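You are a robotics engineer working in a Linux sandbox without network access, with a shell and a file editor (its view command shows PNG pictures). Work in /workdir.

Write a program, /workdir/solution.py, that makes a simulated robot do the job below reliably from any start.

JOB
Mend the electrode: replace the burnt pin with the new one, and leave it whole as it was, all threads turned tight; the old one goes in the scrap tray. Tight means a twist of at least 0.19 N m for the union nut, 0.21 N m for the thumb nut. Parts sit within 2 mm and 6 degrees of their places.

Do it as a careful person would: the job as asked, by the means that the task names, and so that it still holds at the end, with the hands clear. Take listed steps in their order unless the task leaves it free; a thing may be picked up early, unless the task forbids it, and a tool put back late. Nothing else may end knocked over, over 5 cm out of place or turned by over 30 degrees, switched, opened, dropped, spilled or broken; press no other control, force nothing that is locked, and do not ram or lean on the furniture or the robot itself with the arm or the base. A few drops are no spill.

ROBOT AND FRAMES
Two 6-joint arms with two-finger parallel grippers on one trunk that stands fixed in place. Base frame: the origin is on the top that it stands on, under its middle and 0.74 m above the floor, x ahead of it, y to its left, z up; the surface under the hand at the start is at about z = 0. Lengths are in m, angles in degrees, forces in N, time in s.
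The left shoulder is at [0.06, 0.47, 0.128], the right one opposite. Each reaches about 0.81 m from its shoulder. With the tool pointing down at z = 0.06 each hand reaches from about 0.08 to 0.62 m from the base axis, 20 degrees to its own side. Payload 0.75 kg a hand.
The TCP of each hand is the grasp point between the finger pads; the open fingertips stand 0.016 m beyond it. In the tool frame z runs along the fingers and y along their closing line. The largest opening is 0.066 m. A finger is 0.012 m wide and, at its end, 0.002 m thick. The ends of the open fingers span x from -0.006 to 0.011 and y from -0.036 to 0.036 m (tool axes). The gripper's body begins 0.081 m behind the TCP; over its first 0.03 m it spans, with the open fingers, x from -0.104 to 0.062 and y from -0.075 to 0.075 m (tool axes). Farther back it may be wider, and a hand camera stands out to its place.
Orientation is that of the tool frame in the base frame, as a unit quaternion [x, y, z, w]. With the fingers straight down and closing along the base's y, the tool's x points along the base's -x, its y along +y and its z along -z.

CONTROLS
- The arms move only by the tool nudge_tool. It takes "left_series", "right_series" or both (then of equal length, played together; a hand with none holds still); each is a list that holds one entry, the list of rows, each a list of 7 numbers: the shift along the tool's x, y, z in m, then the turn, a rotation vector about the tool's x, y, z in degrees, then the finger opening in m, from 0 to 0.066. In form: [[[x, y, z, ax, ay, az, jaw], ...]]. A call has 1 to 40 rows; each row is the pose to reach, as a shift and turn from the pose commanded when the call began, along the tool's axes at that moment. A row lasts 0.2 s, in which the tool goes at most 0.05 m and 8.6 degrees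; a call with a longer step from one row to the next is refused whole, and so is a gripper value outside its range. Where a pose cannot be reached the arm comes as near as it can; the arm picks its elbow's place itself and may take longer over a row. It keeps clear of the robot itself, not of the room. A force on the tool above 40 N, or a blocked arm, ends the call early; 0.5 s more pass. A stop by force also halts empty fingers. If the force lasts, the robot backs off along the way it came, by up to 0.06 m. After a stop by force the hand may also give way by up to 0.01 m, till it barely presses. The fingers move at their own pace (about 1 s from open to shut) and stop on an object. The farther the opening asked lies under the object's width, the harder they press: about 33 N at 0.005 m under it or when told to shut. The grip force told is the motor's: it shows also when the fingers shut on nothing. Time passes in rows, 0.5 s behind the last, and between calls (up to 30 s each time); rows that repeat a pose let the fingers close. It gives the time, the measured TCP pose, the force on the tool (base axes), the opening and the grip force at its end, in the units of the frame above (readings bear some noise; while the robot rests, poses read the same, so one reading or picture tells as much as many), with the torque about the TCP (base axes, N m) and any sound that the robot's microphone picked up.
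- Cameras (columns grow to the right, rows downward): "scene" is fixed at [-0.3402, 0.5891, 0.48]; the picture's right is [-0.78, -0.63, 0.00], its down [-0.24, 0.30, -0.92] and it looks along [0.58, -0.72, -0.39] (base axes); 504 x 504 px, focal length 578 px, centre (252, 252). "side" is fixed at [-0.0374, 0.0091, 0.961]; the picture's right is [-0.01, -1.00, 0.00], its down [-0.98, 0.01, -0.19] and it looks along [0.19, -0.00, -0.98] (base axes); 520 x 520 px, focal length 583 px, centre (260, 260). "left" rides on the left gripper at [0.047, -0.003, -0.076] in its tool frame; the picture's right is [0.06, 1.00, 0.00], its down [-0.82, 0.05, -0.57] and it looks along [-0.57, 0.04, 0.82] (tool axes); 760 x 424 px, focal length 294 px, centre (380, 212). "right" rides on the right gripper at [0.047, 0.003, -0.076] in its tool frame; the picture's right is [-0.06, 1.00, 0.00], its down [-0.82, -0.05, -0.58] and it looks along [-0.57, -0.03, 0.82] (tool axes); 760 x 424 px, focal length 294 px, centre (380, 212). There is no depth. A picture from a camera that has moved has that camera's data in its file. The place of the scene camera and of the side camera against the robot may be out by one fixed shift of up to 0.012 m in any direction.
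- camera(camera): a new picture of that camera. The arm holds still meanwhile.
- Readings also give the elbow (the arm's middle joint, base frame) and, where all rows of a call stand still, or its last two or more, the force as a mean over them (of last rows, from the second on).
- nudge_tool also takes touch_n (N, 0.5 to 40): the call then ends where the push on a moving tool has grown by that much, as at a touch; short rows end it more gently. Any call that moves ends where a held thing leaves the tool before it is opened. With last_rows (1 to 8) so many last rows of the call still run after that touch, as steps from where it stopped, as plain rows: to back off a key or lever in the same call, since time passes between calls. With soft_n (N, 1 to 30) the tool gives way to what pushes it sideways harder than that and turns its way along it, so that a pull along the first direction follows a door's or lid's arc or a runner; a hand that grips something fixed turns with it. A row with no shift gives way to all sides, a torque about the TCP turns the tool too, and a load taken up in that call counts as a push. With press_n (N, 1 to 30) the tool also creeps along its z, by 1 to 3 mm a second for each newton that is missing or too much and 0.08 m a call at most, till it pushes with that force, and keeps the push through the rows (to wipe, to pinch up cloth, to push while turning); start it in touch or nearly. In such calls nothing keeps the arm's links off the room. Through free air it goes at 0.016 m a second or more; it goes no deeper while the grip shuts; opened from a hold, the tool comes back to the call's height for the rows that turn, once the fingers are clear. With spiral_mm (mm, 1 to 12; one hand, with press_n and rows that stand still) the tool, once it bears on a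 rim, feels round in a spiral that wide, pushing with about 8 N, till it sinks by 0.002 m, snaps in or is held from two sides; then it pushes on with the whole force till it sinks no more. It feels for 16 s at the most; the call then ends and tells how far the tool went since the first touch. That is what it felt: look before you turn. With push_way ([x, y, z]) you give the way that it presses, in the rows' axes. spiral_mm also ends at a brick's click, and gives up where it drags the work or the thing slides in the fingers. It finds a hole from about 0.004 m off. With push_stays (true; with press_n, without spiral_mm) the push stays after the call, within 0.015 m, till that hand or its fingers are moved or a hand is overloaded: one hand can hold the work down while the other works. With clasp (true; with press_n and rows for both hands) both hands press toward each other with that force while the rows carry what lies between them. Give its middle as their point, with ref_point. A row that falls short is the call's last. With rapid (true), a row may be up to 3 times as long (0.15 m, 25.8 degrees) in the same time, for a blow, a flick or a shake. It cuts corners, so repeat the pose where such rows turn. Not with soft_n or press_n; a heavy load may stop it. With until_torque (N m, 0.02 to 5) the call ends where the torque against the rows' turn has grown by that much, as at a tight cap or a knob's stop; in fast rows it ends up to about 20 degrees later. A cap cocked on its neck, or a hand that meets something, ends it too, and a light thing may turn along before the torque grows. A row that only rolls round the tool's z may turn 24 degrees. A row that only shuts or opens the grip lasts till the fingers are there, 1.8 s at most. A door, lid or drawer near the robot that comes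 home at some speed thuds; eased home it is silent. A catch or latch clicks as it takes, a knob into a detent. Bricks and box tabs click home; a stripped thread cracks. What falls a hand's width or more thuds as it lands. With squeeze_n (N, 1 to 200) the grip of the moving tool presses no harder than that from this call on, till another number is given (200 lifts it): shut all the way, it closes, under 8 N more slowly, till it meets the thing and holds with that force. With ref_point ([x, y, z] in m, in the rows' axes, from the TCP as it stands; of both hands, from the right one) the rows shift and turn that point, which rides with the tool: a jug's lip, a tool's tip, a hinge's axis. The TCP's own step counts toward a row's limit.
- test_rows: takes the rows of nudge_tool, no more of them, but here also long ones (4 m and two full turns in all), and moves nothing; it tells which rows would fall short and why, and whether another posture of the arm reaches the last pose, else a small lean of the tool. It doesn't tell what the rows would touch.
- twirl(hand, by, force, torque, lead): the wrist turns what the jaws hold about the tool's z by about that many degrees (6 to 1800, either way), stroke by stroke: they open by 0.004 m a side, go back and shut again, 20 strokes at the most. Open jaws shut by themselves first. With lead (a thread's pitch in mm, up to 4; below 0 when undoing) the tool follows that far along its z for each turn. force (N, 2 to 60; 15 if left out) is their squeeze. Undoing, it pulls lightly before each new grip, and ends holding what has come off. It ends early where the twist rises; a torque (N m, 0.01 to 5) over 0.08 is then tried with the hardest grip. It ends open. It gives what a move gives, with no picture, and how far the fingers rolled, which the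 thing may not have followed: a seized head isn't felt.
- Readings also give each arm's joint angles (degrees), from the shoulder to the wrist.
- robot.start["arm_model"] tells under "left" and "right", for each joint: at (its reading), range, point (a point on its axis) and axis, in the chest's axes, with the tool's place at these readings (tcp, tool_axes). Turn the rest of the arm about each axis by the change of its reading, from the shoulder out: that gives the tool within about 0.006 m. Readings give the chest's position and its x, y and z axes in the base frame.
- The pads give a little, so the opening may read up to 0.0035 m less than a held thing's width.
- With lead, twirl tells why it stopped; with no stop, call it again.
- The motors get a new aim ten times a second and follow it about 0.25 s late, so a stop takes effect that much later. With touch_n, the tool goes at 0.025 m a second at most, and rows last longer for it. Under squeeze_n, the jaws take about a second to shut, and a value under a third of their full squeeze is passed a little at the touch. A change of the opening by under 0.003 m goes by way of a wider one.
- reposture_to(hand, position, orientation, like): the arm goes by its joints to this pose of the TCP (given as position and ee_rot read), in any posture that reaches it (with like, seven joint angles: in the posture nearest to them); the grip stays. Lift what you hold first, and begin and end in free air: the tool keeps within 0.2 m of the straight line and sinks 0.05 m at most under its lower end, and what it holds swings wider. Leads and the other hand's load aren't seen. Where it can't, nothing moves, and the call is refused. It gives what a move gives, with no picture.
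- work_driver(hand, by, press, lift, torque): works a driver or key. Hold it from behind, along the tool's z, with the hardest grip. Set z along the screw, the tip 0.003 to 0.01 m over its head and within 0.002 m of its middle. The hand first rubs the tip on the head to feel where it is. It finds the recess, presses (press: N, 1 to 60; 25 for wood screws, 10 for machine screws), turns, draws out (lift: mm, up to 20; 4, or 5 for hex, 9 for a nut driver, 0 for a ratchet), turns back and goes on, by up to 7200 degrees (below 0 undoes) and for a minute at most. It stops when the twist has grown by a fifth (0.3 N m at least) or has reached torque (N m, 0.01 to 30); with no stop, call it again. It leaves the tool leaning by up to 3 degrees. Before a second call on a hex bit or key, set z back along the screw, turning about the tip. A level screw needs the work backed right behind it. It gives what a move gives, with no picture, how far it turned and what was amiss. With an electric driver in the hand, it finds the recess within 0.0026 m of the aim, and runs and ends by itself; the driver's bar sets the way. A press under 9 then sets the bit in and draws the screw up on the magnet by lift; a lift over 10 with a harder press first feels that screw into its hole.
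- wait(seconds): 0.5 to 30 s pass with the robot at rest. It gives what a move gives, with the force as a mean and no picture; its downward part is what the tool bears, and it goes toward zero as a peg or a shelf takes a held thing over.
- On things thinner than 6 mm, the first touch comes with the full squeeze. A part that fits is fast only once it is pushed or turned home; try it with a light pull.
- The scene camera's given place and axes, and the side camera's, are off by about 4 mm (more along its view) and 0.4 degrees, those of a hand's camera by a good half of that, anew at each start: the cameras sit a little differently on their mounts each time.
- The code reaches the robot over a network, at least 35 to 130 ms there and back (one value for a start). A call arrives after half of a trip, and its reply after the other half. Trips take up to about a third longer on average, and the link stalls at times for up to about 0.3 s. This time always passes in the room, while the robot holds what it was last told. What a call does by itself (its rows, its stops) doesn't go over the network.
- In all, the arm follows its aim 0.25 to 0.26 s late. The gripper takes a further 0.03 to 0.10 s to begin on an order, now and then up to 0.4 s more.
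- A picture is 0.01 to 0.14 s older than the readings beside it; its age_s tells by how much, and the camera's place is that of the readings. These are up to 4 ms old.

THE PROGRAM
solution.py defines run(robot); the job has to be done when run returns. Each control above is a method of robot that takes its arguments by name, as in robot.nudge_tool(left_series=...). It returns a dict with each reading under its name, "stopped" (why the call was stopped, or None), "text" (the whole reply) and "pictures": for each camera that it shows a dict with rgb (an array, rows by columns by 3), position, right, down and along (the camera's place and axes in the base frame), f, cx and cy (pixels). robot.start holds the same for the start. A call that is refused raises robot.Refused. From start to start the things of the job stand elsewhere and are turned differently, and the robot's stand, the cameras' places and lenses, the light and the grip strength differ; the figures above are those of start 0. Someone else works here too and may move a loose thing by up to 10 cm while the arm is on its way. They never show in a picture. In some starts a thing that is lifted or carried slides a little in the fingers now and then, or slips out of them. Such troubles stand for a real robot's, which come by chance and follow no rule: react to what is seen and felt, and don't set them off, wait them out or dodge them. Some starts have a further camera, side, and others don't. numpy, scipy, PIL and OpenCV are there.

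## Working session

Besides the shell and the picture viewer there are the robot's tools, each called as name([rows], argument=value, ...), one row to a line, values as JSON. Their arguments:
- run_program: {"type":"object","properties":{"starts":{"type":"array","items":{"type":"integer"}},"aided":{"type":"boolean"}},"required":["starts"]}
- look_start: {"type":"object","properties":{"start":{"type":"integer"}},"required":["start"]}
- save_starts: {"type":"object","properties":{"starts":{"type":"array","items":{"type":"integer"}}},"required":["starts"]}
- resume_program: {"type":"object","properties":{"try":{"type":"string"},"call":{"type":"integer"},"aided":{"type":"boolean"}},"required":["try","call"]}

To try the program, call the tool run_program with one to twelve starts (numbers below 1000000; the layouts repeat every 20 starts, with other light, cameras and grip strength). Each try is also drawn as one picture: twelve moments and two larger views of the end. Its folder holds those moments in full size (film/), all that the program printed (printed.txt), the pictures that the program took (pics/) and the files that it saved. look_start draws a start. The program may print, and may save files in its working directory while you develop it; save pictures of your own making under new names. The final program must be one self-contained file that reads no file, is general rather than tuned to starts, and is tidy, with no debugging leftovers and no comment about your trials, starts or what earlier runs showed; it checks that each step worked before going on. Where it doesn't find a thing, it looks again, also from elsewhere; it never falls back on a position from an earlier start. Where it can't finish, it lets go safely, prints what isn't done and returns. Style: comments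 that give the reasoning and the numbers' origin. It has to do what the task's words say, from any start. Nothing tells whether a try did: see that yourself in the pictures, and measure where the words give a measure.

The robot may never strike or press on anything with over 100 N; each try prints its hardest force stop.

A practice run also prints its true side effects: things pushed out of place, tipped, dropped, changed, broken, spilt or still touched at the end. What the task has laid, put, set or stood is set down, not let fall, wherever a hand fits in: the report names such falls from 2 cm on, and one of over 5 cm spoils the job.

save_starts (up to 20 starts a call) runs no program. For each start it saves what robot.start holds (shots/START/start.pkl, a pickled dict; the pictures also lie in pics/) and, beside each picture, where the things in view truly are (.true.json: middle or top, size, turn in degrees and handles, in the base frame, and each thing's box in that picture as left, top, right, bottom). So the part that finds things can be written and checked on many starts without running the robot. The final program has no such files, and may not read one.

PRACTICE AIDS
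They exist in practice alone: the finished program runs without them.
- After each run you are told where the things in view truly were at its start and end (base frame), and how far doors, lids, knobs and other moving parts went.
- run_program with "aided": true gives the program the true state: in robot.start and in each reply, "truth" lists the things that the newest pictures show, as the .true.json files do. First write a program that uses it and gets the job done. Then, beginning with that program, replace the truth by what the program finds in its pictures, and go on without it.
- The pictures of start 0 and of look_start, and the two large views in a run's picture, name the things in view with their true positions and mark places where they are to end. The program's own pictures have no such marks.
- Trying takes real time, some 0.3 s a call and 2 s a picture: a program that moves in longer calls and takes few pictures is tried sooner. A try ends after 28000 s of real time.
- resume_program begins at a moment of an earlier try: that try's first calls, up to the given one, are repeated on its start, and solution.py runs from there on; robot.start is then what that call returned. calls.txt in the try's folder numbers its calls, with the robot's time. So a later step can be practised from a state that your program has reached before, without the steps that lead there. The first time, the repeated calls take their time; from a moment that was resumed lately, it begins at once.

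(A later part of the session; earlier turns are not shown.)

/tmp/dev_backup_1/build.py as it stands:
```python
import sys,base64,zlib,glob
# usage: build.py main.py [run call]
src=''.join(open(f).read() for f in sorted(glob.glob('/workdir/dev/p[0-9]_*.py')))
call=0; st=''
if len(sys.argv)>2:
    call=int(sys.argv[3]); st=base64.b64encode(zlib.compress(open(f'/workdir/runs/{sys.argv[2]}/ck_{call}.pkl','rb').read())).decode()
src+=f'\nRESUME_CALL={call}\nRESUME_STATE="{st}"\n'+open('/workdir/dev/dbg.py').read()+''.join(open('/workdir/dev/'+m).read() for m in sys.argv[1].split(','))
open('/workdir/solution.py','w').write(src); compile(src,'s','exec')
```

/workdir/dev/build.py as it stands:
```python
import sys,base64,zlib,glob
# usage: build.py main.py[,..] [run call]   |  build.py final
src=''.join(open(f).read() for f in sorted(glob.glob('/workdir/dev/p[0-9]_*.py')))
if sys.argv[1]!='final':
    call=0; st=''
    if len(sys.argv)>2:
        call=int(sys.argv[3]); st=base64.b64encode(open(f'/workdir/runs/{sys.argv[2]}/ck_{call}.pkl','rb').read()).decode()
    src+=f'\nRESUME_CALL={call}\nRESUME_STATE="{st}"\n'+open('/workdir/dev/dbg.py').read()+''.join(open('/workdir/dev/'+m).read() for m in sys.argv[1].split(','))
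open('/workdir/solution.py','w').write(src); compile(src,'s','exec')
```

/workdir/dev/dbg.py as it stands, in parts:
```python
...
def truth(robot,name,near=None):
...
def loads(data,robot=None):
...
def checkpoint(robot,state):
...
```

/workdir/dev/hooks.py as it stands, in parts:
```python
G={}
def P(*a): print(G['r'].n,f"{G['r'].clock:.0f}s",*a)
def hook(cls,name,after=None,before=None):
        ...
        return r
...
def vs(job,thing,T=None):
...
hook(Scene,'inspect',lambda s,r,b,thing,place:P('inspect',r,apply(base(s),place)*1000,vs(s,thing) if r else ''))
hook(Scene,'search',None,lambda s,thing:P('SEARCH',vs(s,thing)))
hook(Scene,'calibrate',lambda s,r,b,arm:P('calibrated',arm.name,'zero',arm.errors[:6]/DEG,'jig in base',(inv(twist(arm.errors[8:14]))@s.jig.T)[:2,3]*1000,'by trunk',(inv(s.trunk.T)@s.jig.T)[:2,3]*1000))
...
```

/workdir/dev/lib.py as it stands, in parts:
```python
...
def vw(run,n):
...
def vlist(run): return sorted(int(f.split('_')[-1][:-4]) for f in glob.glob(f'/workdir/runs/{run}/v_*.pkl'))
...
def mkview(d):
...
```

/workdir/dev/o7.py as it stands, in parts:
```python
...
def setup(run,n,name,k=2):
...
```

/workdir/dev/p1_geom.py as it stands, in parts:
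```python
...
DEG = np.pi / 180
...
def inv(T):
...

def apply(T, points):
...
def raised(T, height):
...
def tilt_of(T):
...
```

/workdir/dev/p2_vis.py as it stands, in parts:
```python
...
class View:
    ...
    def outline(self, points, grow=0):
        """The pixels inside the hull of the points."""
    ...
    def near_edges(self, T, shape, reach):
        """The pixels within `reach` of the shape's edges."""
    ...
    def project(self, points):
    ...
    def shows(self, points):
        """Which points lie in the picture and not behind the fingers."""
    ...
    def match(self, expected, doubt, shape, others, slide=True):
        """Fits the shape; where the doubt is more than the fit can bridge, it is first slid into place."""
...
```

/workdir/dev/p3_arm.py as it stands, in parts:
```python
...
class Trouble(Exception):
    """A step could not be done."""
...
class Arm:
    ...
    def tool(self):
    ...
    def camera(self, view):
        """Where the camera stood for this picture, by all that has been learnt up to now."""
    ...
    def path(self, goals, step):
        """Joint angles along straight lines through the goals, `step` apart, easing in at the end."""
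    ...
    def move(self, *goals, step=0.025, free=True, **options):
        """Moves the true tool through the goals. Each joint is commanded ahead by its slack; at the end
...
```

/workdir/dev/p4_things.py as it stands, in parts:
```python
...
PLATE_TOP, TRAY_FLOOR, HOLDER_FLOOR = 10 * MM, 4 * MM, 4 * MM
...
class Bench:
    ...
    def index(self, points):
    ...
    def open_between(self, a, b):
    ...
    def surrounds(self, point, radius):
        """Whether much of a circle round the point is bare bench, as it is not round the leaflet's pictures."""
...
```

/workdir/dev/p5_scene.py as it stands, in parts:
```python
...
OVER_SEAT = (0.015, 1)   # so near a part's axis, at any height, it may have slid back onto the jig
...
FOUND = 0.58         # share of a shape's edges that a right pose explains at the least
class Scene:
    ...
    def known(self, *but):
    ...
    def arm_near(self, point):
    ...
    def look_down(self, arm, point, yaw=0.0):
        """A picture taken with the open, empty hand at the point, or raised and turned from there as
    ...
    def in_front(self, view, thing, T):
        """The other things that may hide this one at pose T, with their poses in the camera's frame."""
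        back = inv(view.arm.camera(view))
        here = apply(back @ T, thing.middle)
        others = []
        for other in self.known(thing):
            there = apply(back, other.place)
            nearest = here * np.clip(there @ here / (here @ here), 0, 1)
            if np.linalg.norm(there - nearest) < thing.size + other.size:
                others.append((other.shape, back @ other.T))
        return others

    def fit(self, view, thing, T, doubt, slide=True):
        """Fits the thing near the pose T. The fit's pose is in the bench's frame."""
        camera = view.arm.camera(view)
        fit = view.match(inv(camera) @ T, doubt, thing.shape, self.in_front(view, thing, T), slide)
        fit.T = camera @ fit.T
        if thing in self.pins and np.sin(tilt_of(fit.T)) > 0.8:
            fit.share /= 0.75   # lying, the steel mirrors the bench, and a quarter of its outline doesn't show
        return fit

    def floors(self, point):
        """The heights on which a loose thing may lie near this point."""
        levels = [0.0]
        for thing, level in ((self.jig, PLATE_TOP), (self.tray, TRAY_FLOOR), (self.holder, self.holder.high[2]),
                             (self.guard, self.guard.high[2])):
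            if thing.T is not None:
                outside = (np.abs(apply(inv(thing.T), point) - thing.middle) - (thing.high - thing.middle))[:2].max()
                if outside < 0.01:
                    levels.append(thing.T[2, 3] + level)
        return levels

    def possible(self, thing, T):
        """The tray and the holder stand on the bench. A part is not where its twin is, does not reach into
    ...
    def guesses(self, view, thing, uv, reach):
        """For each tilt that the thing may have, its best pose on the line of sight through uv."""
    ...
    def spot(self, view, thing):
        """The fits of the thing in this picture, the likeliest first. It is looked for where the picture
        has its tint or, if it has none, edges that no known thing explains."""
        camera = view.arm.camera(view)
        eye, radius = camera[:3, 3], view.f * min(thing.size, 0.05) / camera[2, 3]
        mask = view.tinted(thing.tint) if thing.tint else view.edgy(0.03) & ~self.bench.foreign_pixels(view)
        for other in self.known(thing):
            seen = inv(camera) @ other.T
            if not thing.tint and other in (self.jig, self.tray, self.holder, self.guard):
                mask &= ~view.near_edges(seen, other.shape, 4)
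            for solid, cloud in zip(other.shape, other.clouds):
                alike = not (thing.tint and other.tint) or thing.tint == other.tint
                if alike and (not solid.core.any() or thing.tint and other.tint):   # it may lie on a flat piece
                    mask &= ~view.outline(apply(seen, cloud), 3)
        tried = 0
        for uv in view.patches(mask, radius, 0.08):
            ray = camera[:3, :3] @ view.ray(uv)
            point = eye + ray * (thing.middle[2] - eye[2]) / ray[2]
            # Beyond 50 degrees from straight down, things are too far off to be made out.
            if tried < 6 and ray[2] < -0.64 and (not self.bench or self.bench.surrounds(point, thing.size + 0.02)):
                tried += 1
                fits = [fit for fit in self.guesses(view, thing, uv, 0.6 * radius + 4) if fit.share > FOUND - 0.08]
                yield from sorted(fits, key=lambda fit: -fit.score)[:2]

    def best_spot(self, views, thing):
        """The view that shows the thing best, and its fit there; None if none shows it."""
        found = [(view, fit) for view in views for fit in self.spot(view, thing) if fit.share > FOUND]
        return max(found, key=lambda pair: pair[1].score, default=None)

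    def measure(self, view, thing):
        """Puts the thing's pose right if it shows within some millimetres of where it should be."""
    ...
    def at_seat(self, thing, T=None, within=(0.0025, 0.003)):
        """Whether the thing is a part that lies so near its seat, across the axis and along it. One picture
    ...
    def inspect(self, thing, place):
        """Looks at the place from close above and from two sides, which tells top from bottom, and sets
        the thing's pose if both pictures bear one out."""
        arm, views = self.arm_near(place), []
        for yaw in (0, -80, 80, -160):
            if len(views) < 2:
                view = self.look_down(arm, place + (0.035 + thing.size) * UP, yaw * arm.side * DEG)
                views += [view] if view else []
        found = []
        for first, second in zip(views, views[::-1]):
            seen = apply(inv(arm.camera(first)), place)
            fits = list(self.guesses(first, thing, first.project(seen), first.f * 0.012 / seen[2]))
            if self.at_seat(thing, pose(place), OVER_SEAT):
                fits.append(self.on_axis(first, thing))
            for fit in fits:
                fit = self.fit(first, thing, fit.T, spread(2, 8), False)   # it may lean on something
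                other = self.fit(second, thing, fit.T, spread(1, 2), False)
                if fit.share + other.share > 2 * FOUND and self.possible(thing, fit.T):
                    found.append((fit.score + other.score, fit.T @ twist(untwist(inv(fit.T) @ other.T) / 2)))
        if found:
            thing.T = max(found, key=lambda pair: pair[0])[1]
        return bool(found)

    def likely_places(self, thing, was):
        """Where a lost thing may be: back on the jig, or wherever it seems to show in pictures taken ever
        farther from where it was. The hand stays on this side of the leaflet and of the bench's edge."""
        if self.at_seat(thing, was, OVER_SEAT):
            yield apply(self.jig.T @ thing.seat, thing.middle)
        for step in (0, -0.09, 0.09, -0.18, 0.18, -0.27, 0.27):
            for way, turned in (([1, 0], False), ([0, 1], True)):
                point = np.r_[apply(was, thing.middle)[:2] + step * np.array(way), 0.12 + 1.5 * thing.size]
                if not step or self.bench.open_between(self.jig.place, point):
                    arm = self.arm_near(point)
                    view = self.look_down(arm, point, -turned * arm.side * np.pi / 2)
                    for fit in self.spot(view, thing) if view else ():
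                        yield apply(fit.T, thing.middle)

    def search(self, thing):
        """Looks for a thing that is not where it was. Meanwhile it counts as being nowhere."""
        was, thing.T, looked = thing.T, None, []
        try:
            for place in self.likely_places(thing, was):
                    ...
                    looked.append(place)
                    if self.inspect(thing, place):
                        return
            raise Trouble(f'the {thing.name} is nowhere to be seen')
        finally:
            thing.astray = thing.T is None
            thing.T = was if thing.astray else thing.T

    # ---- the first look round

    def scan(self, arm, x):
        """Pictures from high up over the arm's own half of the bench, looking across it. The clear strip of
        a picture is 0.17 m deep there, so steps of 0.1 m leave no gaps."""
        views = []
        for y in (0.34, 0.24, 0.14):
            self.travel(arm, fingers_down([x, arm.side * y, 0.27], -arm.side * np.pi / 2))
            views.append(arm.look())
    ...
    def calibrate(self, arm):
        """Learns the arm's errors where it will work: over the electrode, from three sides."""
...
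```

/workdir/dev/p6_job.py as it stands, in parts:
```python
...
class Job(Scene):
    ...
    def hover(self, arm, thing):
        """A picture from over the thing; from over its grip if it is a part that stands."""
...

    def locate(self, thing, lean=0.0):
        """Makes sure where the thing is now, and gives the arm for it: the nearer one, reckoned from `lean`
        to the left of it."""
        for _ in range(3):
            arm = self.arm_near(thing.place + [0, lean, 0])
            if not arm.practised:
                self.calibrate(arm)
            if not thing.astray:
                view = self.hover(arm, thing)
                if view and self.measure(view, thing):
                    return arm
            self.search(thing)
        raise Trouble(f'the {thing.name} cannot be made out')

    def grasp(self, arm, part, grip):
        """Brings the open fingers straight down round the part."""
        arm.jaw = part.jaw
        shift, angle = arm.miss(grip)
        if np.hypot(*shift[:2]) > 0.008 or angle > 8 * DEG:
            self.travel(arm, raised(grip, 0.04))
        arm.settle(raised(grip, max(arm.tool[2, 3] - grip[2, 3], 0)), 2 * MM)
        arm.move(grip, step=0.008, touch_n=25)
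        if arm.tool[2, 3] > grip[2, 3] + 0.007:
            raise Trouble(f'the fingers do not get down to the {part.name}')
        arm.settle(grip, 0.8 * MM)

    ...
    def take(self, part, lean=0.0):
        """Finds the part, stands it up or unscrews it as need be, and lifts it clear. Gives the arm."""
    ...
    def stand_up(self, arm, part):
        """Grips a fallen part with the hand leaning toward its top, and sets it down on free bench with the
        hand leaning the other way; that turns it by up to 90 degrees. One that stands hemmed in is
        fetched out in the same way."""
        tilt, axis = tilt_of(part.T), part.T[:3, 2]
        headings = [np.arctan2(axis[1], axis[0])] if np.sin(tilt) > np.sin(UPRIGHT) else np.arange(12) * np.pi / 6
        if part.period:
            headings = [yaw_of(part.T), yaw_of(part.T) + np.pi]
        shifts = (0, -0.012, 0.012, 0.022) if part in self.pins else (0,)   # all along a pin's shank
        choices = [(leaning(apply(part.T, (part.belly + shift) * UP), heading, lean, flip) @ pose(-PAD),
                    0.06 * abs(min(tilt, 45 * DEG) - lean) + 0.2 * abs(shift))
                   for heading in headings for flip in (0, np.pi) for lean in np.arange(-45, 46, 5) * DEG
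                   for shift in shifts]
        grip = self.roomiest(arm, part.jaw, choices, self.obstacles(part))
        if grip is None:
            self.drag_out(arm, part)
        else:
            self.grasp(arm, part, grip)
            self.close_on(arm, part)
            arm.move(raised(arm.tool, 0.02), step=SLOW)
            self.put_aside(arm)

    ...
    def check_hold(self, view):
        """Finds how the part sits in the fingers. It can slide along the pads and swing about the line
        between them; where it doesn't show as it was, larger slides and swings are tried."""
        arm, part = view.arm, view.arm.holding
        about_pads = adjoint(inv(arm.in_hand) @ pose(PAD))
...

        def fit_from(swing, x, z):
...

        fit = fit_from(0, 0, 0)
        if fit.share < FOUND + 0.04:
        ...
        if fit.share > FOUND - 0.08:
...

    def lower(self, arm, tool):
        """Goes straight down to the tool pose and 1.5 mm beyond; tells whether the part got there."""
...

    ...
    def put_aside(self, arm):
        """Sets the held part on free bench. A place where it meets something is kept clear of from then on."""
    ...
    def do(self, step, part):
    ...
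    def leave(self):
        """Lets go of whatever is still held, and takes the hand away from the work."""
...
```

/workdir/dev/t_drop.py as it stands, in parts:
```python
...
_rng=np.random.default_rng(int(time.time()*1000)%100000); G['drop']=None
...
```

```bash
cd /workdir; python3 - <<'EOF'
p='dev/p5_scene.py'; s=open(p).read()
s=s.replace("fit.share /= 0.75   # lying, the steel mirrors the bench, and a quarter of its outline doesn't show",
            "fit.share /= 0.8   # lying, the steel mirrors the bench, and a fifth of its outline doesn't show")
s=s.replace("""(self.holder, self.holder.high[2]),
                             (self.guard, self.guard.high[2])):""","""(self.holder, HOLDER_FLOOR),
                             (self.holder, self.holder.high[2]), (self.guard, self.guard.high[2])):""")
s=s.replace("""        eye, radius = camera[:3, 3], view.f * min(thing.size, 0.05) / camera[2, 3]
""","""        eye, size = camera[:3, 3], min(thing.size, 0.05)
        # A patch is as wide as the thing. On a slim one it may lie toward either end.
        size, radius = np.array([size, min(size, np.median(thing.high - thing.low))]) * view.f / eye[2]
""")
s=s.replace("""                fits = [fit for fit in self.guesses(view, thing, uv, 0.6 * radius + 4) if fit.share > FOUND - 0.08]
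                yield from sorted(fits, key=lambda fit: -fit.score)[:2]
""","""                fit = max(self.guesses(view, thing, uv, size - 0.4 * radius + 4), key=lambda fit: fit.score, default=None)
                if fit and fit.share > FOUND - 0.08:
                    yield fit
""")
s=s.replace("""                if fit.share + other.share > 2 * FOUND and self.possible(thing, fit.T):
""","""                # A score of 20 takes some 130 edge points, more than chance lines up.
                if fit.share + other.share > 2 * FOUND and fit.score + other.score > 20 and self.possible(thing, fit.T):
""")
a=s.index("    def likely_places("); b=s.index("    # ---- the first look round")
s=s[:a]+'''    def likely_places(self, thing, was):
        """Where a lost thing may be: back on the jig, standing right under where it was, or wherever it
        seems to show in pictures taken ever farther from there. The hand stays on this side of the leaflet
        and of the bench's edge."""
        if self.at_seat(thing, was, OVER_SEAT):
            yield apply(self.jig.T @ thing.seat, thing.middle)
        elif thing in self.pins:   # standing, a pin is little more than a dot from high above
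            yield np.r_[was[:2, 3], thing.middle[2] + np.mean(self.floors(was[:3, 3]))]
        for step in (0, -0.09, 0.09, -0.18, 0.18, -0.27, 0.27):
            for way, turned in (([1, 0], False), ([0, 1], True)):
                point = np.r_[apply(was, thing.middle)[:2] + step * np.array(way), 0.12 + 1.5 * thing.size]
                if not step or self.bench.open_between(self.jig.place, point):
                    arm = self.arm_near(point)
                    view = self.look_down(arm, point, -turned * arm.side * np.pi / 2)
                    for fit in self.spot(view, thing) if view else ():
                        yield apply(fit.T, thing.middle)

'''+s[b:]
open(p,'w').write(s)

p='dev/p6_job.py'; s=open(p).read()
a=s.index("    def locate("); b=s.index("    def grasp(")
s=s[:a]+'''    def confirm(self, thing, lean):
        """The arm for the thing, if a picture from over it shows it where it should be. That is the nearer
        arm, reckoned from `lean` to the left of the thing."""
        arm = self.arm_near(thing.place + [0, lean, 0])
        if not arm.practised:
            self.calibrate(arm)
        view = self.hover(arm, thing)
        return arm if view and self.measure(view, thing) else None

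    def locate(self, thing, lean=0.0):
        """Makes sure where the thing is now, and gives the arm for it. While it is being looked for, it
        counts as being nowhere."""
        was, looked = thing.T, []
        arm = None if thing.astray else self.confirm(thing, lean)
        if arm:
            return arm
        thing.T = None
        try:
            for place in self.likely_places(thing, was):
                if all(np.linalg.norm(place - other) > 0.01 for other in looked):
                    looked.append(place)
                    arm = self.inspect(thing, place) and self.confirm(thing, lean)
                    if arm:
                        return arm
                    thing.T = None
            raise Trouble(f'the {thing.name} is nowhere to be seen')
        finally:
            thing.astray = not arm
            thing.T = thing.T if arm else was

'''+s[b:]
s=s.replace("shifts = (0, -0.012, 0.012, 0.022) if part in self.pins else (0,)   # all along a pin's shank",
            "shifts = (0, 0.01, 0.02) if part in self.pins else (0,)   # along a pin's shank, clear of its head")
open(p,'w').write(s)
p='dev/hooks.py'; s=open(p).read()
s=s.replace("hook(Scene,'search',None,lambda s,thing:P('SEARCH',vs(s,thing)))","hook(Scene,'likely_places',None,lambda s,thing,was:P('SEARCH',vs(s,thing,was)))")
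open(p,'w').write(s)
EOF
cat > dev/o9.py <<'EOF'
# offline: spot on all high search views where the lost thing is in sight
import sys,re,time; sys.path.insert(0,'/workdir/dev')
from o7 import *
from multiprocessing import Pool
def one(a):
    run,n,name=a
    job,views,thing,d,R=setup(run,n,name,1); t=truth(R,name); t0=time.time()
    if not hasattr(job.bench,'foreign'): job.bench.foreign=np.zeros(job.bench.room.shape,np.uint8)
    fits=list(job.spot(views[0],thing)); e=[np.linalg.norm(apply(d['base']@f.T,thing.middle)-t['centre']) for f in fits]
    uv=views[0].project(apply(inv(d['base']@d['camera']),np.array(t['centre'])))
    return f"{run} {n} {name} {time.time()-t0:.0f}s tilt {t['tilt']} uv {uv.round()} {'HIT' if min(e+[1])<0.015 else 'miss'} "+' '.join(f"[{x*1000:.0f}mm {tilt_of(f.T)/DEG:.0f} {f.share:.2f}/{f.count}]" for x,f in zip(e,fits))
J=[]
for f in sorted(glob.glob(f'/workdir/runs/{sys.argv[1]}*/dev.txt')):
    run=f.split('/')[-2]; seen=[]
    for n in vlist(run):
        if n<=15: continue
        d=vw(run,n); lost=[nm for nm,T in d['things'] if T is None]
        if len(lost)!=1 or d['camera'][2,3]<0.2 or not d['truth']: continue
        class R: truth=d['truth']
        t=truth(R,lost[0])
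        if not t: continue
        w=mkview(d); c=apply(inv(d['base']@d['camera']),np.array(t['centre']))
        key=np.r_[d['camera'][:3,3],t['centre'],d['camera'][:2,0]*.1]
        if w.shows(c[None])[0] and np.hypot(*(np.array(t['centre'])-(d['base']@d['camera'])[:3,3])[:2])<0.2 and all(np.abs(key-k).max()>0.01 for k in seen): J.append((run,n,lost[0])); seen.append(key)
with Pool(2) as p:
    for s in p.map(one,J): print(s)
EOF
time python3 dev/o9.py 02[23]
```

```text
022_start28 114 spatter guard 4s tilt 0 uv [376.  95.] miss [33mm 155 0.59/234] [37mm 22 0.58/247]
022_start28 116 spatter guard 4s tilt 0 uv [375.  96.] miss 
022_start28 270 new pin 7s tilt 113 uv [318.  77.] HIT [3mm 114 0.60/81] [45mm 22 0.56/72] [68mm 23 0.59/72]
022_start28 305 new pin 7s tilt 113 uv [578. 121.] HIT [359mm 93 0.53/51] [360mm 95 0.63/47] [1mm 115 0.70/70] [1mm 115 0.70/69]
022_start28 324 new pin 6s tilt 94 uv [372.  66.] HIT [2mm 94 0.51/83] [74mm 22 0.55/51] [179mm 68 0.74/35] [284mm 68 0.83/22]
022_start28 326 new pin 1s tilt 94 uv [102. 120.] HIT [2mm 94 0.88/49]
022_start28 330 new pin 3s tilt 94 uv [371.  78.] HIT [3mm 93 0.67/83] [104mm 68 0.54/74] [168mm 94 0.50/15]
022_start28 336 new pin 3s tilt 94 uv [370. 178.] HIT [2mm 94 0.59/72] [87mm 154 0.64/36] [187mm 67 0.58/69] [166mm 94 0.71/22]
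022_start28 342 new pin 2s tilt 94 uv [365. 181.] HIT [2mm 94 0.68/76] [78mm 68 0.63/68] [151mm 115 0.51/34]
022_start33 120 spatter guard 4s tilt 6 uv [376. 103.] miss [47mm 156 0.51/233] [46mm 155 0.53/230]
022_start33 122 spatter guard 2s tilt 6 uv [377. 105.] miss 
022_start33 171 union nut 2s tilt 25 uv [378. 110.] miss 
022_start33 192 union nut 1s tilt 0 uv [380.  83.] HIT [1mm 2 0.80/157]
022_start33 305 new pin 6s tilt 94 uv [461.  68.] HIT [8mm 115 0.55/77] [190mm 69 0.57/61] [53mm 22 0.69/54]
022_start33 319 new pin 8s tilt 94 uv [213. 165.] miss [324mm 68 0.60/55] [19mm 68 0.72/47]
022_start35 155 union nut 2s tilt 0 uv [382. 125.] miss [50mm 116 0.54/143]
022_start35 157 union nut 2s tilt 0 uv [382. 122.] miss 
022_start35 278 burnt pin 8s tilt 94 uv [383. 126.] HIT [166mm 115 0.61/63] [78mm 94 0.68/79] [4mm 94 0.67/82] [3mm 94 0.72/83] [67mm 94 0.68/51]
022_start35 299 burnt pin 8s tilt 94 uv [460.  74.] HIT [3mm 94 0.93/93] [61mm 94 0.84/65] [157mm 115 0.56/28] [33mm 94 0.80/24]
022_start35 301 burnt pin 8s tilt 94 uv [407. 160.] HIT [59mm 115 0.92/42] [3mm 94 0.76/97] [2mm 68 0.72/81] [62mm 115 0.73/39] [143mm 94 0.69/65]
022_start37 178 electrode face 3s tilt 0 uv [380. 127.] miss 
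022_start37 180 electrode face 2s tilt 0 uv [377. 131.] miss [112mm 65 0.64/188]
022_start37 257 burnt pin 7s tilt 0 uv [376.  87.] HIT [176mm 115 0.64/54] [2mm 1 0.78/86] [111mm 155 0.51/34] [41mm 94 0.54/17]
022_start37 303 new pin 7s tilt 94 uv [196. 120.] HIT [2mm 94 0.70/63] [183mm 115 0.57/55] [122mm 155 0.65/42] [192mm 68 0.62/66]
022_start37 329 new pin 3s tilt 94 uv [328. 118.] HIT [2mm 94 0.59/77] [282mm 94 0.68/45] [115mm 69 0.57/66]
022_start37 343 new pin 1s tilt 94 uv [332. 210.] HIT [4mm 94 0.70/65]
023_start28 36 new pin 5s tilt 0 uv [379.  82.] HIT [139mm 115 0.57/61] [223mm 115 0.53/49] [12mm 1 0.64/84]
023_start28 46 new pin 4s tilt 0 uv [373.  81.] HIT [102mm 155 0.55/41] [186mm 94 0.55/61] [12mm 1 0.68/92]
023_start28 52 new pin 3s tilt 0 uv [374. 197.] miss [25mm 115 0.74/68]
023_start28 56 new pin 8s tilt 0 uv [555.  32.] HIT [152mm 94 0.58/114] [11mm 1 0.68/74] [38mm 68 0.58/34]
023_start28 62 new pin 5s tilt 0 uv [368. 195.] HIT [129mm 115 0.69/40] [12mm 1 0.67/76] [9mm 68 0.63/84]
023_start28 119 new pin 6s tilt 0 uv [740.  21.] HIT [399mm 115 0.69/28] [6mm 21 0.71/44] [40mm 68 0.68/30]
023_start28 141 new pin 9s tilt 0 uv [662.  47.] HIT [411mm 94 0.71/37] [423mm 94 0.55/41] [408mm 68 0.84/36] [3mm 0 0.75/54] [2mm 0 0.77/54]
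023_start33 37 new pin 5s tilt 94 uv [509.  59.] miss [30mm 22 0.68/53] [43mm 67 0.56/79] [232mm 94 0.58/52] [106mm 115 0.75/35]
023_start33 52 new pin 8s tilt 94 uv [373.  83.] miss [31mm 22 0.66/76] [69mm 115 0.57/80] [119mm 23 0.57/117]
023_start33 54 new pin 7s tilt 94 uv [369. 118.] HIT [1mm 94 0.79/93] [68mm 115 0.53/58] [186mm 95 0.55/51] [118mm 157 0.57/127]
023_start33 69 new pin 6s tilt 94 uv [364.  81.] HIT [1mm 94 0.57/81] [59mm 115 0.55/80]
023_start33 84 new pin 5s tilt 94 uv [354.  65.] miss [123mm 24 0.57/113]
023_start33 86 new pin 4s tilt 94 uv [396.  56.] HIT [3mm 94 0.64/80] [55mm 22 0.59/85]
023_start33 100 new pin 5s tilt 94 uv [380.  85.] HIT [3mm 94 0.54/83] [190mm 68 0.55/46] [210mm 115 0.84/33]
023_start35 35 new pin 6s tilt 0 uv [379. 111.] HIT [137mm 67 0.62/79] [1mm 0 0.71/82] [157mm 94 0.73/38]
023_start35 43 new pin 10s tilt 0 uv [185. 145.] HIT [220mm 20 0.53/119] [378mm 94 0.74/46] [1mm 0 0.75/77] [243mm 95 0.55/67]
023_start37 36 new pin 8s tilt 0 uv [381.  87.] HIT [135mm 68 0.56/78] [233mm 115 0.61/23] [135mm 115 0.54/64] [12mm 1 0.70/80] [12mm 1 0.70/82]
023_start37 42 new pin 8s tilt 0 uv [628. 105.] HIT [141mm 114 0.52/87] [31mm 95 0.57/74] [12mm 0 0.50/82]
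023_start37 95 new pin 7s tilt 0 uv [378.  83.] HIT [1mm 0 0.77/81] [165mm 115 1.01/14] [86mm 115 0.56/81]
023_start37 97 new pin 5s tilt 0 uv [374.  88.] HIT [1mm 0 0.72/82] [90mm 115 0.55/78] [79mm 68 0.56/75] [74mm 22 0.70/83]
023_start37 99 new pin 9s tilt 0 uv [509. 111.] HIT [0mm 0 0.72/102] [199mm 115 0.54/73] [141mm 155 0.52/133] [96mm 22 0.73/75] [120mm 67 0.70/86]
023_start37 107 new pin 7s tilt 0 uv [375. 194.] HIT [1mm 0 0.80/76] [111mm 22 0.70/72] [157mm 115 0.57/68]
023_start37 121 new pin 6s tilt 0 uv [368. 197.] HIT [2mm 0 0.76/74] [89mm 68 0.61/59] [73mm 68 0.71/66] [84mm 23 0.69/62] [93mm 68 0.56/61]
023_start37 135 new pin 9s tilt 0 uv [445. 197.] HIT [178mm 94 0.51/64] [1mm 0 0.76/89] [180mm 95 0.55/62] [105mm 94 0.51/39] [118mm 21 0.56/79]
023_start37 154 new pin 8s tilt 0 uv [530. 116.] HIT [1mm 0 0.67/96] [136mm 2 0.68/170] [169mm 68 0.70/70]
023_start37 216 new pin 3s tilt 0 uv [564.  65.] HIT [1mm 0 0.67/82] [227mm 155 0.68/37]
023_start37 218 new pin 5s tilt 0 uv [488.  44.] HIT [1mm 0 0.80/86] [108mm 22 0.71/70] [139mm 115 0.67/55]
023_start37 242 new pin 7s tilt 0 uv [459. 166.] HIT [88mm 68 0.63/66] [2mm 0 0.70/64] [102mm 22 0.53/75] [78mm 68 0.56/64]
023_start37 270 new pin 6s tilt 0 uv [721.  27.] HIT [1mm 0 0.79/66] [213mm 68 0.59/38] [163mm 115 0.84/19] [323mm 94 0.77/24] [354mm 94 0.65/35]
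023_start37 291 new pin 8s tilt 0 uv [604. 184.] HIT [375mm 93 0.52/48] [1mm 0 0.79/54] [168mm 68 0.52/80] [92mm 69 0.81/41]
real	2m43.490s
user	5m10.802s
sys	0m1.200s
```

```bash
cd /workdir; python3 - <<'EOF'
p='dev/p5_scene.py'; s=open(p).read()
a=s.index("        for other in self.known(thing):\n            seen = inv(camera) @ other.T"); b=s.index("    def best_spot(")
s=s[:a]+'''        for other in self.known(thing):
            seen = inv(camera) @ other.T
            if not thing.tint and other in (self.jig, self.tray, self.holder, self.guard):
                mask &= ~view.near_edges(seen, other.shape, 4)
            for solid, cloud in zip(other.shape, other.clouds):
                # Flat pieces, which it may lie on, are left out only where they have its tint.
                if other.tint == thing.tint if thing.tint else not solid.core.any():
                    mask &= ~view.outline(apply(seen, cloud), 3)
        patches = []
        for uv in view.patches(mask, radius, 0.08):
            ray = camera[:3, :3] @ view.ray(uv)
            point = eye + ray * (thing.middle[2] - eye[2]) / ray[2]
            # Beyond 50 degrees from straight down, things are too far off to be made out.
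            if ray[2] < -0.64 and (not self.bench or self.bench.surrounds(point, thing.size + 0.02)):
                patches.append(uv)
        fits = [fit for uv in patches[:6] for fit in self.guesses(view, thing, uv, size - 0.4 * radius + 4)]
        return sorted((fit for fit in fits if fit.share > FOUND - 0.08), key=lambda fit: -fit.score)[:4]

'''+s[b:]
s=s.replace('''"""The fits of the thing in this picture, the likeliest first. It is looked for where the picture
        has its tint or, if it has none, edges that no known thing explains."""''','''"""The best fits of the thing in this picture. It is looked for where the picture has its tint or,
        if it has none, edges that no known thing explains."""''')
open(p,'w').write(s)
EOF
cat > dev/o10.py <<'EOF'
# offline: check_hold on all hold views
import sys,re,time; sys.path.insert(0,'/workdir/dev')
from lib import *
from multiprocessing import Pool
def one(a):
    run,n,old=a
    job,_,_=loads(open(f'/workdir/runs/{run}/ck_15.pkl','rb').read()); job.pins=[job.old_pin,job.new_pin]
    d=vw(run,n); w=mkview(d); arm=w.arm=[x for x in job.arms if x.name==d['arm']][0]; w.q=arm.q=d['q']; arm.errors=d['errors']
    if d['holding'] is None: return None
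    part=arm.holding=job.things[d['holding']]; arm.in_hand=d['in_hand']
    class R: truth=d['truth']
    t0=time.time(); out=[]
    before=apply(d['base']@arm.tool@arm.in_hand,part.middle); t=truth(R,part.name,before)
    if not t: return None
    job.check_hold(w); T=d['base']@arm.tool@arm.in_hand
    return dict(run=run,n=n,name=part.name,before=(before-t['centre'])*1000,after=(apply(T,part.middle)-t['centre'])*1000,tilt=tilt_of(T)/DEG-t['tilt'],time=time.time()-t0,old=old)
J=[]
for f in sorted(glob.glob(f'/workdir/runs/{sys.argv[1]}*/dev.txt')):
    run=f.split('/')[-2]
    if not glob.glob(f'/workdir/runs/{run}/ck_15.pkl'): continue
    for l in open(f):
        m=re.match(r'(\d+) \d+s hold .*err \[(.*?)\]',l)
        if m: J.append((run,int(m[1]),np.array(m[2].split(),float)))
with Pool(2) as p: D=[r for r in p.map(one,J) if r]
print(len(D),'mean time',np.mean([r['time'] for r in D]))
for nm in sorted({r['name'] for r in D}):
    E=np.array([np.r_[r['after'],r['tilt'],r['old']] for r in D if r['name']==nm]); print(nm,len(E),'rms new',np.sqrt((E**2).mean(0))[:4].round(2).tolist(),'old',np.sqrt((E**2).mean(0))[4:].round(2).tolist())
for r in D:
    if np.abs(r['after']).max()>2.8 or np.abs(r['before']).max()>4.5 or np.abs(r['after']-r['old']).max()>1: print(r['run'],r['n'],r['name'],'before',r['before'],'old',r['old'],'new',r['after'],round(r['tilt']))
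EOF
time python3 dev/o10.py '0[12][89023]'
```

```text
150 mean time 0.03721065521240234
burnt pin 12 rms new [0.94, 0.61, 3.38, 0.9] old [0.94, 0.61, 3.39]
electrode face 17 rms new [0.75, 0.71, 0.94, 0.65] old [0.75, 0.7, 0.94]
new pin 19 rms new [1.03, 0.61, 3.41, 1.57] old [1.02, 0.61, 3.41]
sleeve 17 rms new [1.26, 0.51, 1.43, 0.9] old [1.27, 0.5, 1.42]
spatter guard 17 rms new [0.92, 0.88, 0.73, 0.58] old [0.93, 0.88, 0.72]
thumb nut 51 rms new [0.76, 0.73, 1.29, 35.36] old [0.75, 0.71, 1.29]
union nut 17 rms new [0.72, 0.63, 0.97, 0.51] old [0.71, 0.62, 0.97]
019_start10 178 thumb nut before [-2.5  3.  -0.1] old [-3.   2.1  0.9] new [-3.   2.1  0.9] -1
019_start17 90 thumb nut before [-0.1  0.2 -4.6] old [-0.8  0.5 -4.9] new [-0.8  0.5 -4.9] -179
019_start17 105 thumb nut before [-0.9  0.9 -3.6] old [-0.7  0.7 -5.2] new [-0.7  0.7 -5.2] -178
022_start28 225 burnt pin before [-1.6  0.2 17.2] old [-1.   0.4 10.1] new [-1.   0.4 10.1] 0
022_start28 230 burnt pin before [-1.1  1.2 10.5] old [-0.8  0.9  3.2] new [-0.8  0.9  3.2] 2
022_start28 236 burnt pin before [-1.4  1.4  3.3] old [-1.3  1.2  2.9] new [-1.3  1.2  2.9] -2
022_start37 199 electrode face before [ 0.1 -0.8 14.3] old [-0.2 -1.4  3.2] new [-0.2 -1.4  3.2] 1
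023_start28 205 new pin before [-0.1 -0.1 13.4] old [-2.9  0.   8.6] new [-2.9  0.   8.6] 4
023_start28 211 new pin before [-1.3 -1.   8.8] old [-0.2 -0.9  6.1] new [-0.2 -0.9  6.1] -3
023_start28 216 new pin before [-0.7 -0.3  6.3] old [-0.3 -0.3  3. ] new [-0.3 -0.3  3. ] -1
023_start35 93 new pin before [ 0.5 -1.   6.8] old [ 0.  -1.1  1. ] new [ 0.  -1.1  1. ] 0
023_start37 75 new pin before [-0.9 -1.2 15.1] old [-1.3 -0.1  6.8] new [-1.3 -0.1  6.8] -1
023_start37 81 new pin before [-0.3  0.6  6.4] old [0.2 0.  4.5] new [0.2 0.  4.5] -2
023_start37 86 new pin before [ 0.8 -1.2  4.9] old [ 1.2 -1.2  4.1] new [ 1.2 -1.2  4.1] -3
real	0m6.586s
user	0m9.850s
sys	0m1.026s
```

```bash
cd /workdir; python3 - <<'EOF'
p='dev/p6_job.py'; s=open(p).read()
a=s.index("        fit = fit_from(0, 0, 0)"); b=s.index("    def lower(")
s=s[:a]+'''        # A slide along a pin or a sleeve changes few of its edges, so that is always tried.
        starts = [(0, 0, z) for z in (-5, 5, 10, 15)]
        fit = fit_from(0, 0, 0)
        if fit.share < FOUND + 0.04:
            starts += [(swing, x, z) for swing in (-24, -12, 0, 12, 24) for x in (-5, 0, 5) for z in (-5, 0, 5, 10)]
        other = max((fit_from(*start) for start in starts), key=lambda fit: fit.score)
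        fit = other if other.score > fit.score + 4 else fit
        if fit.share > FOUND - 0.08:
            arm.in_hand = arm.lens @ fit.T

'''+s[b:]
s=s.replace('''between them; where it doesn't show as it was, larger slides and swings are tried."""''','''between them; where it doesn't show as it was, all such slides and swings are tried."""''')
open(p,'w').write(s)
EOF
time python3 dev/o10.py '0[12][89023]'
```

```text
150 mean time 0.1198817809422811
burnt pin 12 rms new [0.87, 0.59, 1.22, 0.3] old [0.94, 0.61, 3.39]
electrode face 17 rms new [0.75, 0.64, 0.54, 0.57] old [0.75, 0.7, 0.94]
new pin 19 rms new [0.72, 0.64, 1.47, 0.54] old [1.02, 0.61, 3.41]
sleeve 17 rms new [1.31, 0.51, 1.4, 0.97] old [1.27, 0.5, 1.42]
spatter guard 17 rms new [0.92, 0.88, 0.73, 0.58] old [0.93, 0.88, 0.72]
thumb nut 51 rms new [0.76, 0.73, 1.29, 35.36] old [0.75, 0.71, 1.29]
union nut 17 rms new [0.72, 0.63, 0.98, 0.52] old [0.71, 0.62, 0.97]
019_start10 178 thumb nut before [-2.5  3.  -0.1] old [-3.   2.1  0.9] new [-3.   2.1  0.9] -1
019_start17 90 thumb nut before [-0.1  0.2 -4.6] old [-0.8  0.5 -4.9] new [-0.8  0.5 -4.9] -179
019_start17 105 thumb nut before [-0.9  0.9 -3.6] old [-0.7  0.7 -5.2] new [-0.7  0.7 -5.2] -178
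022_start28 225 burnt pin before [-1.6  0.2 17.2] old [-1.   0.4 10.1] new [-0.6  0.6  0.2] 0
022_start28 230 burnt pin before [-1.1  1.2 10.5] old [-0.8  0.9  3.2] new [-0.4  0.8 -0.5] 0
022_start28 236 burnt pin before [-1.4  1.4  3.3] old [-1.3  1.2  2.9] new [-1.1  1.1 -0.7] 0
022_start33 268 sleeve before [-0.6  0.4  4. ] old [0.  0.2 1.9] new [ 1.4  0.4 -1.5] 2
022_start37 199 electrode face before [ 0.1 -0.8 14.3] old [-0.2 -1.4  3.2] new [ 0.1 -0.7  0.3] 1
023_start28 205 new pin before [-0.1 -0.1 13.4] old [-2.9  0.   8.6] new [-0.3 -0.1  0.3] -1
023_start28 211 new pin before [-1.3 -1.   8.8] old [-0.2 -0.9  6.1] new [ 0.1 -0.9  2.3] 0
023_start28 216 new pin before [-0.7 -0.3  6.3] old [-0.3 -0.3  3. ] new [-0.3 -0.3  3. ] -1
023_start35 78 new pin before [ 1.  -1.   0.1] old [ 1.4 -0.6 -2.3] new [-0.7 -0.9  3.4] 1
023_start35 93 new pin before [ 0.5 -1.   6.8] old [ 0.  -1.1  1. ] new [ 0.  -1.1  1. ] 0
023_start37 75 new pin before [-0.9 -1.2 15.1] old [-1.3 -0.1  6.8] new [-0.9 -0.3  1.7] 0
023_start37 81 new pin before [-0.3  0.6  6.4] old [0.2 0.  4.5] new [0.4 0.  0.8] 0
023_start37 86 new pin before [ 0.8 -1.2  4.9] old [ 1.2 -1.2  4.1] new [ 1.4 -1.2  0.6] 1
real	0m13.529s
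user	0m22.108s
sys	0m0.923s
```

```bash
cd /workdir; cat > dev/t_pin.py <<'EOF'
def main(robot,job,first):
    for k in range(first,2):
        checkpoint(robot,(job,k,G.get('jig'))); P('=====',k)
        G['drop']=_rng.uniform(0.045,0.065)
        def step(part):
            if robot.clock>650: raise RuntimeError('long')
            arm=job.take(part)
            if G['drop']: arm.move(raised(arm.tool,0.07))
            job.put_aside(arm); job.locate(part)
        job.do(step,job.new_pin)
    job.leave(); P('DONE')
EOF
python3 dev/build.py hooks.py,t_drop.py,t_pin.py
```

```text
(no output)
```

run_program(starts=[33,25,32,22], aided=true)

```text
start 33: the program ran to its end; ended at 665 s after 211 calls; force stops 0; side effects: none; picture: runs/024_start33/film.png
truly, at the start (base frame, m): new pin middle [0.21, -0.19, 0.037], turned -90.0 degrees; copper electrode face middle [0.15, 0.0, 0.074], turned -90.0 degrees; spatter guard middle [0.15, 0.0, 0.077], turned -90.0 degrees; union nut middle [0.15, 0.0, 0.061], turned -90.0 degrees; thumb nut middle [0.15, 0.058, 0.091], turned -90.0 degrees; thumb nut middle [0.15, -0.058, 0.091], turned -90.0 degrees; burnt pin middle [0.15, 0.0, 0.073], turned -90.0 degrees; scrap tray top [0.21, 0.26, 0.004], turned -87.0 degrees; leaflet middle [0.358, -0.111, 0.133], turned -97.0 degrees; scrap tray middle [0.21, 0.26, 0.014], turned -87.0 degrees
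truly, at the end (base frame, m): new pin middle [0.072, -0.141, 0.007], turned 30.0 degrees; copper electrode face middle [0.15, 0.0, 0.074], turned -90.0 degrees; spatter guard middle [0.15, 0.0, 0.077], turned -90.0 degrees; union nut middle [0.15, 0.0, 0.061], turned -90.0 degrees; thumb nut middle [0.15, 0.058, 0.091], turned -90.0 degrees; thumb nut middle [0.15, -0.058, 0.091], turned -90.0 degrees; burnt pin middle [0.15, 0.0, 0.073], turned -90.0 degrees; scrap tray top [0.21, 0.26, 0.004], turned -87.0 degrees; leaflet middle [0.358, -0.111, 0.133], turned -97.0 degrees; scrap tray middle [0.21, 0.26, 0.014], turned -87.0 degrees
2 retries; 4 searches; RuntimeError: long | real 879 cpu 180

start 25: the program ran to its end; ended at 1009 s after 337 calls; force stops 2, the hardest at 44 N; side effects: none; picture: runs/024_start25/film.png
truly, at the start (base frame, m): new pin middle [0.09, 0.19, 0.037], turned 90.0 degrees; copper electrode face middle [0.15, 0.0, 0.074], turned 90.0 degrees; spatter guard middle [0.15, 0.0, 0.077], turned 90.0 degrees; union nut middle [0.15, 0.0, 0.061], turned 90.0 degrees; thumb nut middle [0.15, -0.058, 0.091], turned 90.0 degrees; thumb nut middle [0.15, 0.058, 0.091], turned 90.0 degrees; burnt pin middle [0.15, 0.0, 0.073], turned 90.0 degrees; scrap tray top [0.09, -0.26, 0.004], turned 93.0 degrees; scrap tray middle [0.09, -0.26, 0.014], turned 93.0 degrees
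truly, at the end (base frame, m): new pin middle [-0.048, 0.123, 0.007], turned 173.0 degrees; copper electrode face middle [0.15, 0.0, 0.074], turned 90.0 degrees; spatter guard middle [0.15, 0.0, 0.077], turned 90.0 degrees; union nut middle [0.15, 0.0, 0.061], turned 90.0 degrees; thumb nut middle [0.15, -0.058, 0.091], turned 90.0 degrees; thumb nut middle [0.15, 0.058, 0.091], turned 90.0 degrees; burnt pin middle [0.15, 0.0, 0.073], turned 90.0 degrees; scrap tray top [0.09, -0.26, 0.004], turned 93.0 degrees; leaflet middle [-0.199, -0.014, 0.133], turned 101.0 degrees; scrap tray middle [0.09, -0.26, 0.014], turned 93.0 degrees
3 retries; 14 searches; RuntimeError: long | real 1269 cpu 249

start 32: the program ran to its end; ended at 856 s after 294 calls; force stops 5, the hardest at 51 N; side effects: none; picture: runs/024_start32/film.png
truly, at the start (base frame, m): new pin middle [0.04, 0.19, 0.037], turned 90.0 degrees; copper electrode face middle [0.1, 0.0, 0.074], turned 90.0 degrees; spatter guard middle [0.1, 0.0, 0.077], turned 90.0 degrees; union nut middle [0.1, 0.0, 0.061], turned 90.0 degrees; thumb nut middle [0.1, -0.058, 0.091], turned 90.0 degrees; thumb nut middle [0.1, 0.058, 0.091], turned 90.0 degrees; burnt pin middle [0.1, 0.0, 0.073], turned 90.0 degrees; scrap tray top [0.04, -0.26, 0.004], turned 93.0 degrees; scrap tray middle [0.04, -0.26, 0.014], turned 93.0 degrees
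truly, at the end (base frame, m): new pin middle [0.147, 0.219, 0.033], turned -40.0 degrees; copper electrode face middle [0.1, 0.0, 0.074], turned 90.0 degrees; spatter guard middle [0.1, 0.0, 0.077], turned 90.0 degrees; union nut middle [0.1, 0.0, 0.061], turned 90.0 degrees; thumb nut middle [0.1, -0.058, 0.091], turned 90.0 degrees; thumb nut middle [0.1, 0.058, 0.091], turned 90.0 degrees; burnt pin middle [0.1, 0.0, 0.073], turned 90.0 degrees; scrap tray top [0.04, -0.26, 0.004], turned 93.0 degrees; scrap tray middle [0.04, -0.26, 0.014], turned 93.0 degrees
3 retries; 7 searches; 293 852s measure True 0.77 141 new pin at [148.  218.3  33.4] tilt 0.3 err [ 1.  | 294 856s DONE | real 1105 cpu 225

start 22: the program ran to its end; ended at 790 s after 254 calls; force stops 0; side effects: none; picture: runs/024_start22/film.png
truly, at the start (base frame, m): new pin middle [0.21, -0.19, 0.037], turned -90.0 degrees; copper electrode face middle [0.15, 0.0, 0.074], turned -90.0 degrees; spatter guard middle [0.15, 0.0, 0.077], turned -90.0 degrees; union nut middle [0.15, 0.0, 0.061], turned -90.0 degrees; thumb nut middle [0.15, 0.058, 0.091], turned -90.0 degrees; thumb nut middle [0.15, -0.058, 0.091], turned -90.0 degrees; burnt pin middle [0.15, 0.0, 0.073], turned -90.0 degrees; scrap tray top [0.21, 0.26, 0.004], turned -87.0 degrees; leaflet middle [0.452, 0.028, 0.133], turned -92.0 degrees; scrap tray middle [0.21, 0.26, 0.014], turned -87.0 degrees
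truly, at the end (base frame, m): new pin middle [0.088, -0.175, 0.033], turned 179.0 degrees; copper electrode face middle [0.15, 0.0, 0.074], turned -90.0 degrees; spatter guard middle [0.15, 0.0, 0.077], turned -90.0 degrees; union nut middle [0.15, 0.0, 0.061], turned -90.0 degrees; thumb nut middle [0.15, 0.058, 0.091], turned -90.0 degrees; thumb nut middle [0.15, -0.058, 0.091], turned -90.0 degrees; burnt pin middle [0.15, 0.0, 0.073], turned -90.0 degrees; scrap tray top [0.21, 0.26, 0.004], turned -87.0 degrees; scrap tray middle [0.21, 0.26, 0.014], turned -87.0 degrees; leaflet middle [0.452, 0.028, 0.133], turned -92.0 degrees
2 retries; 5 searches; RuntimeError: long | real 1027 cpu 203
```

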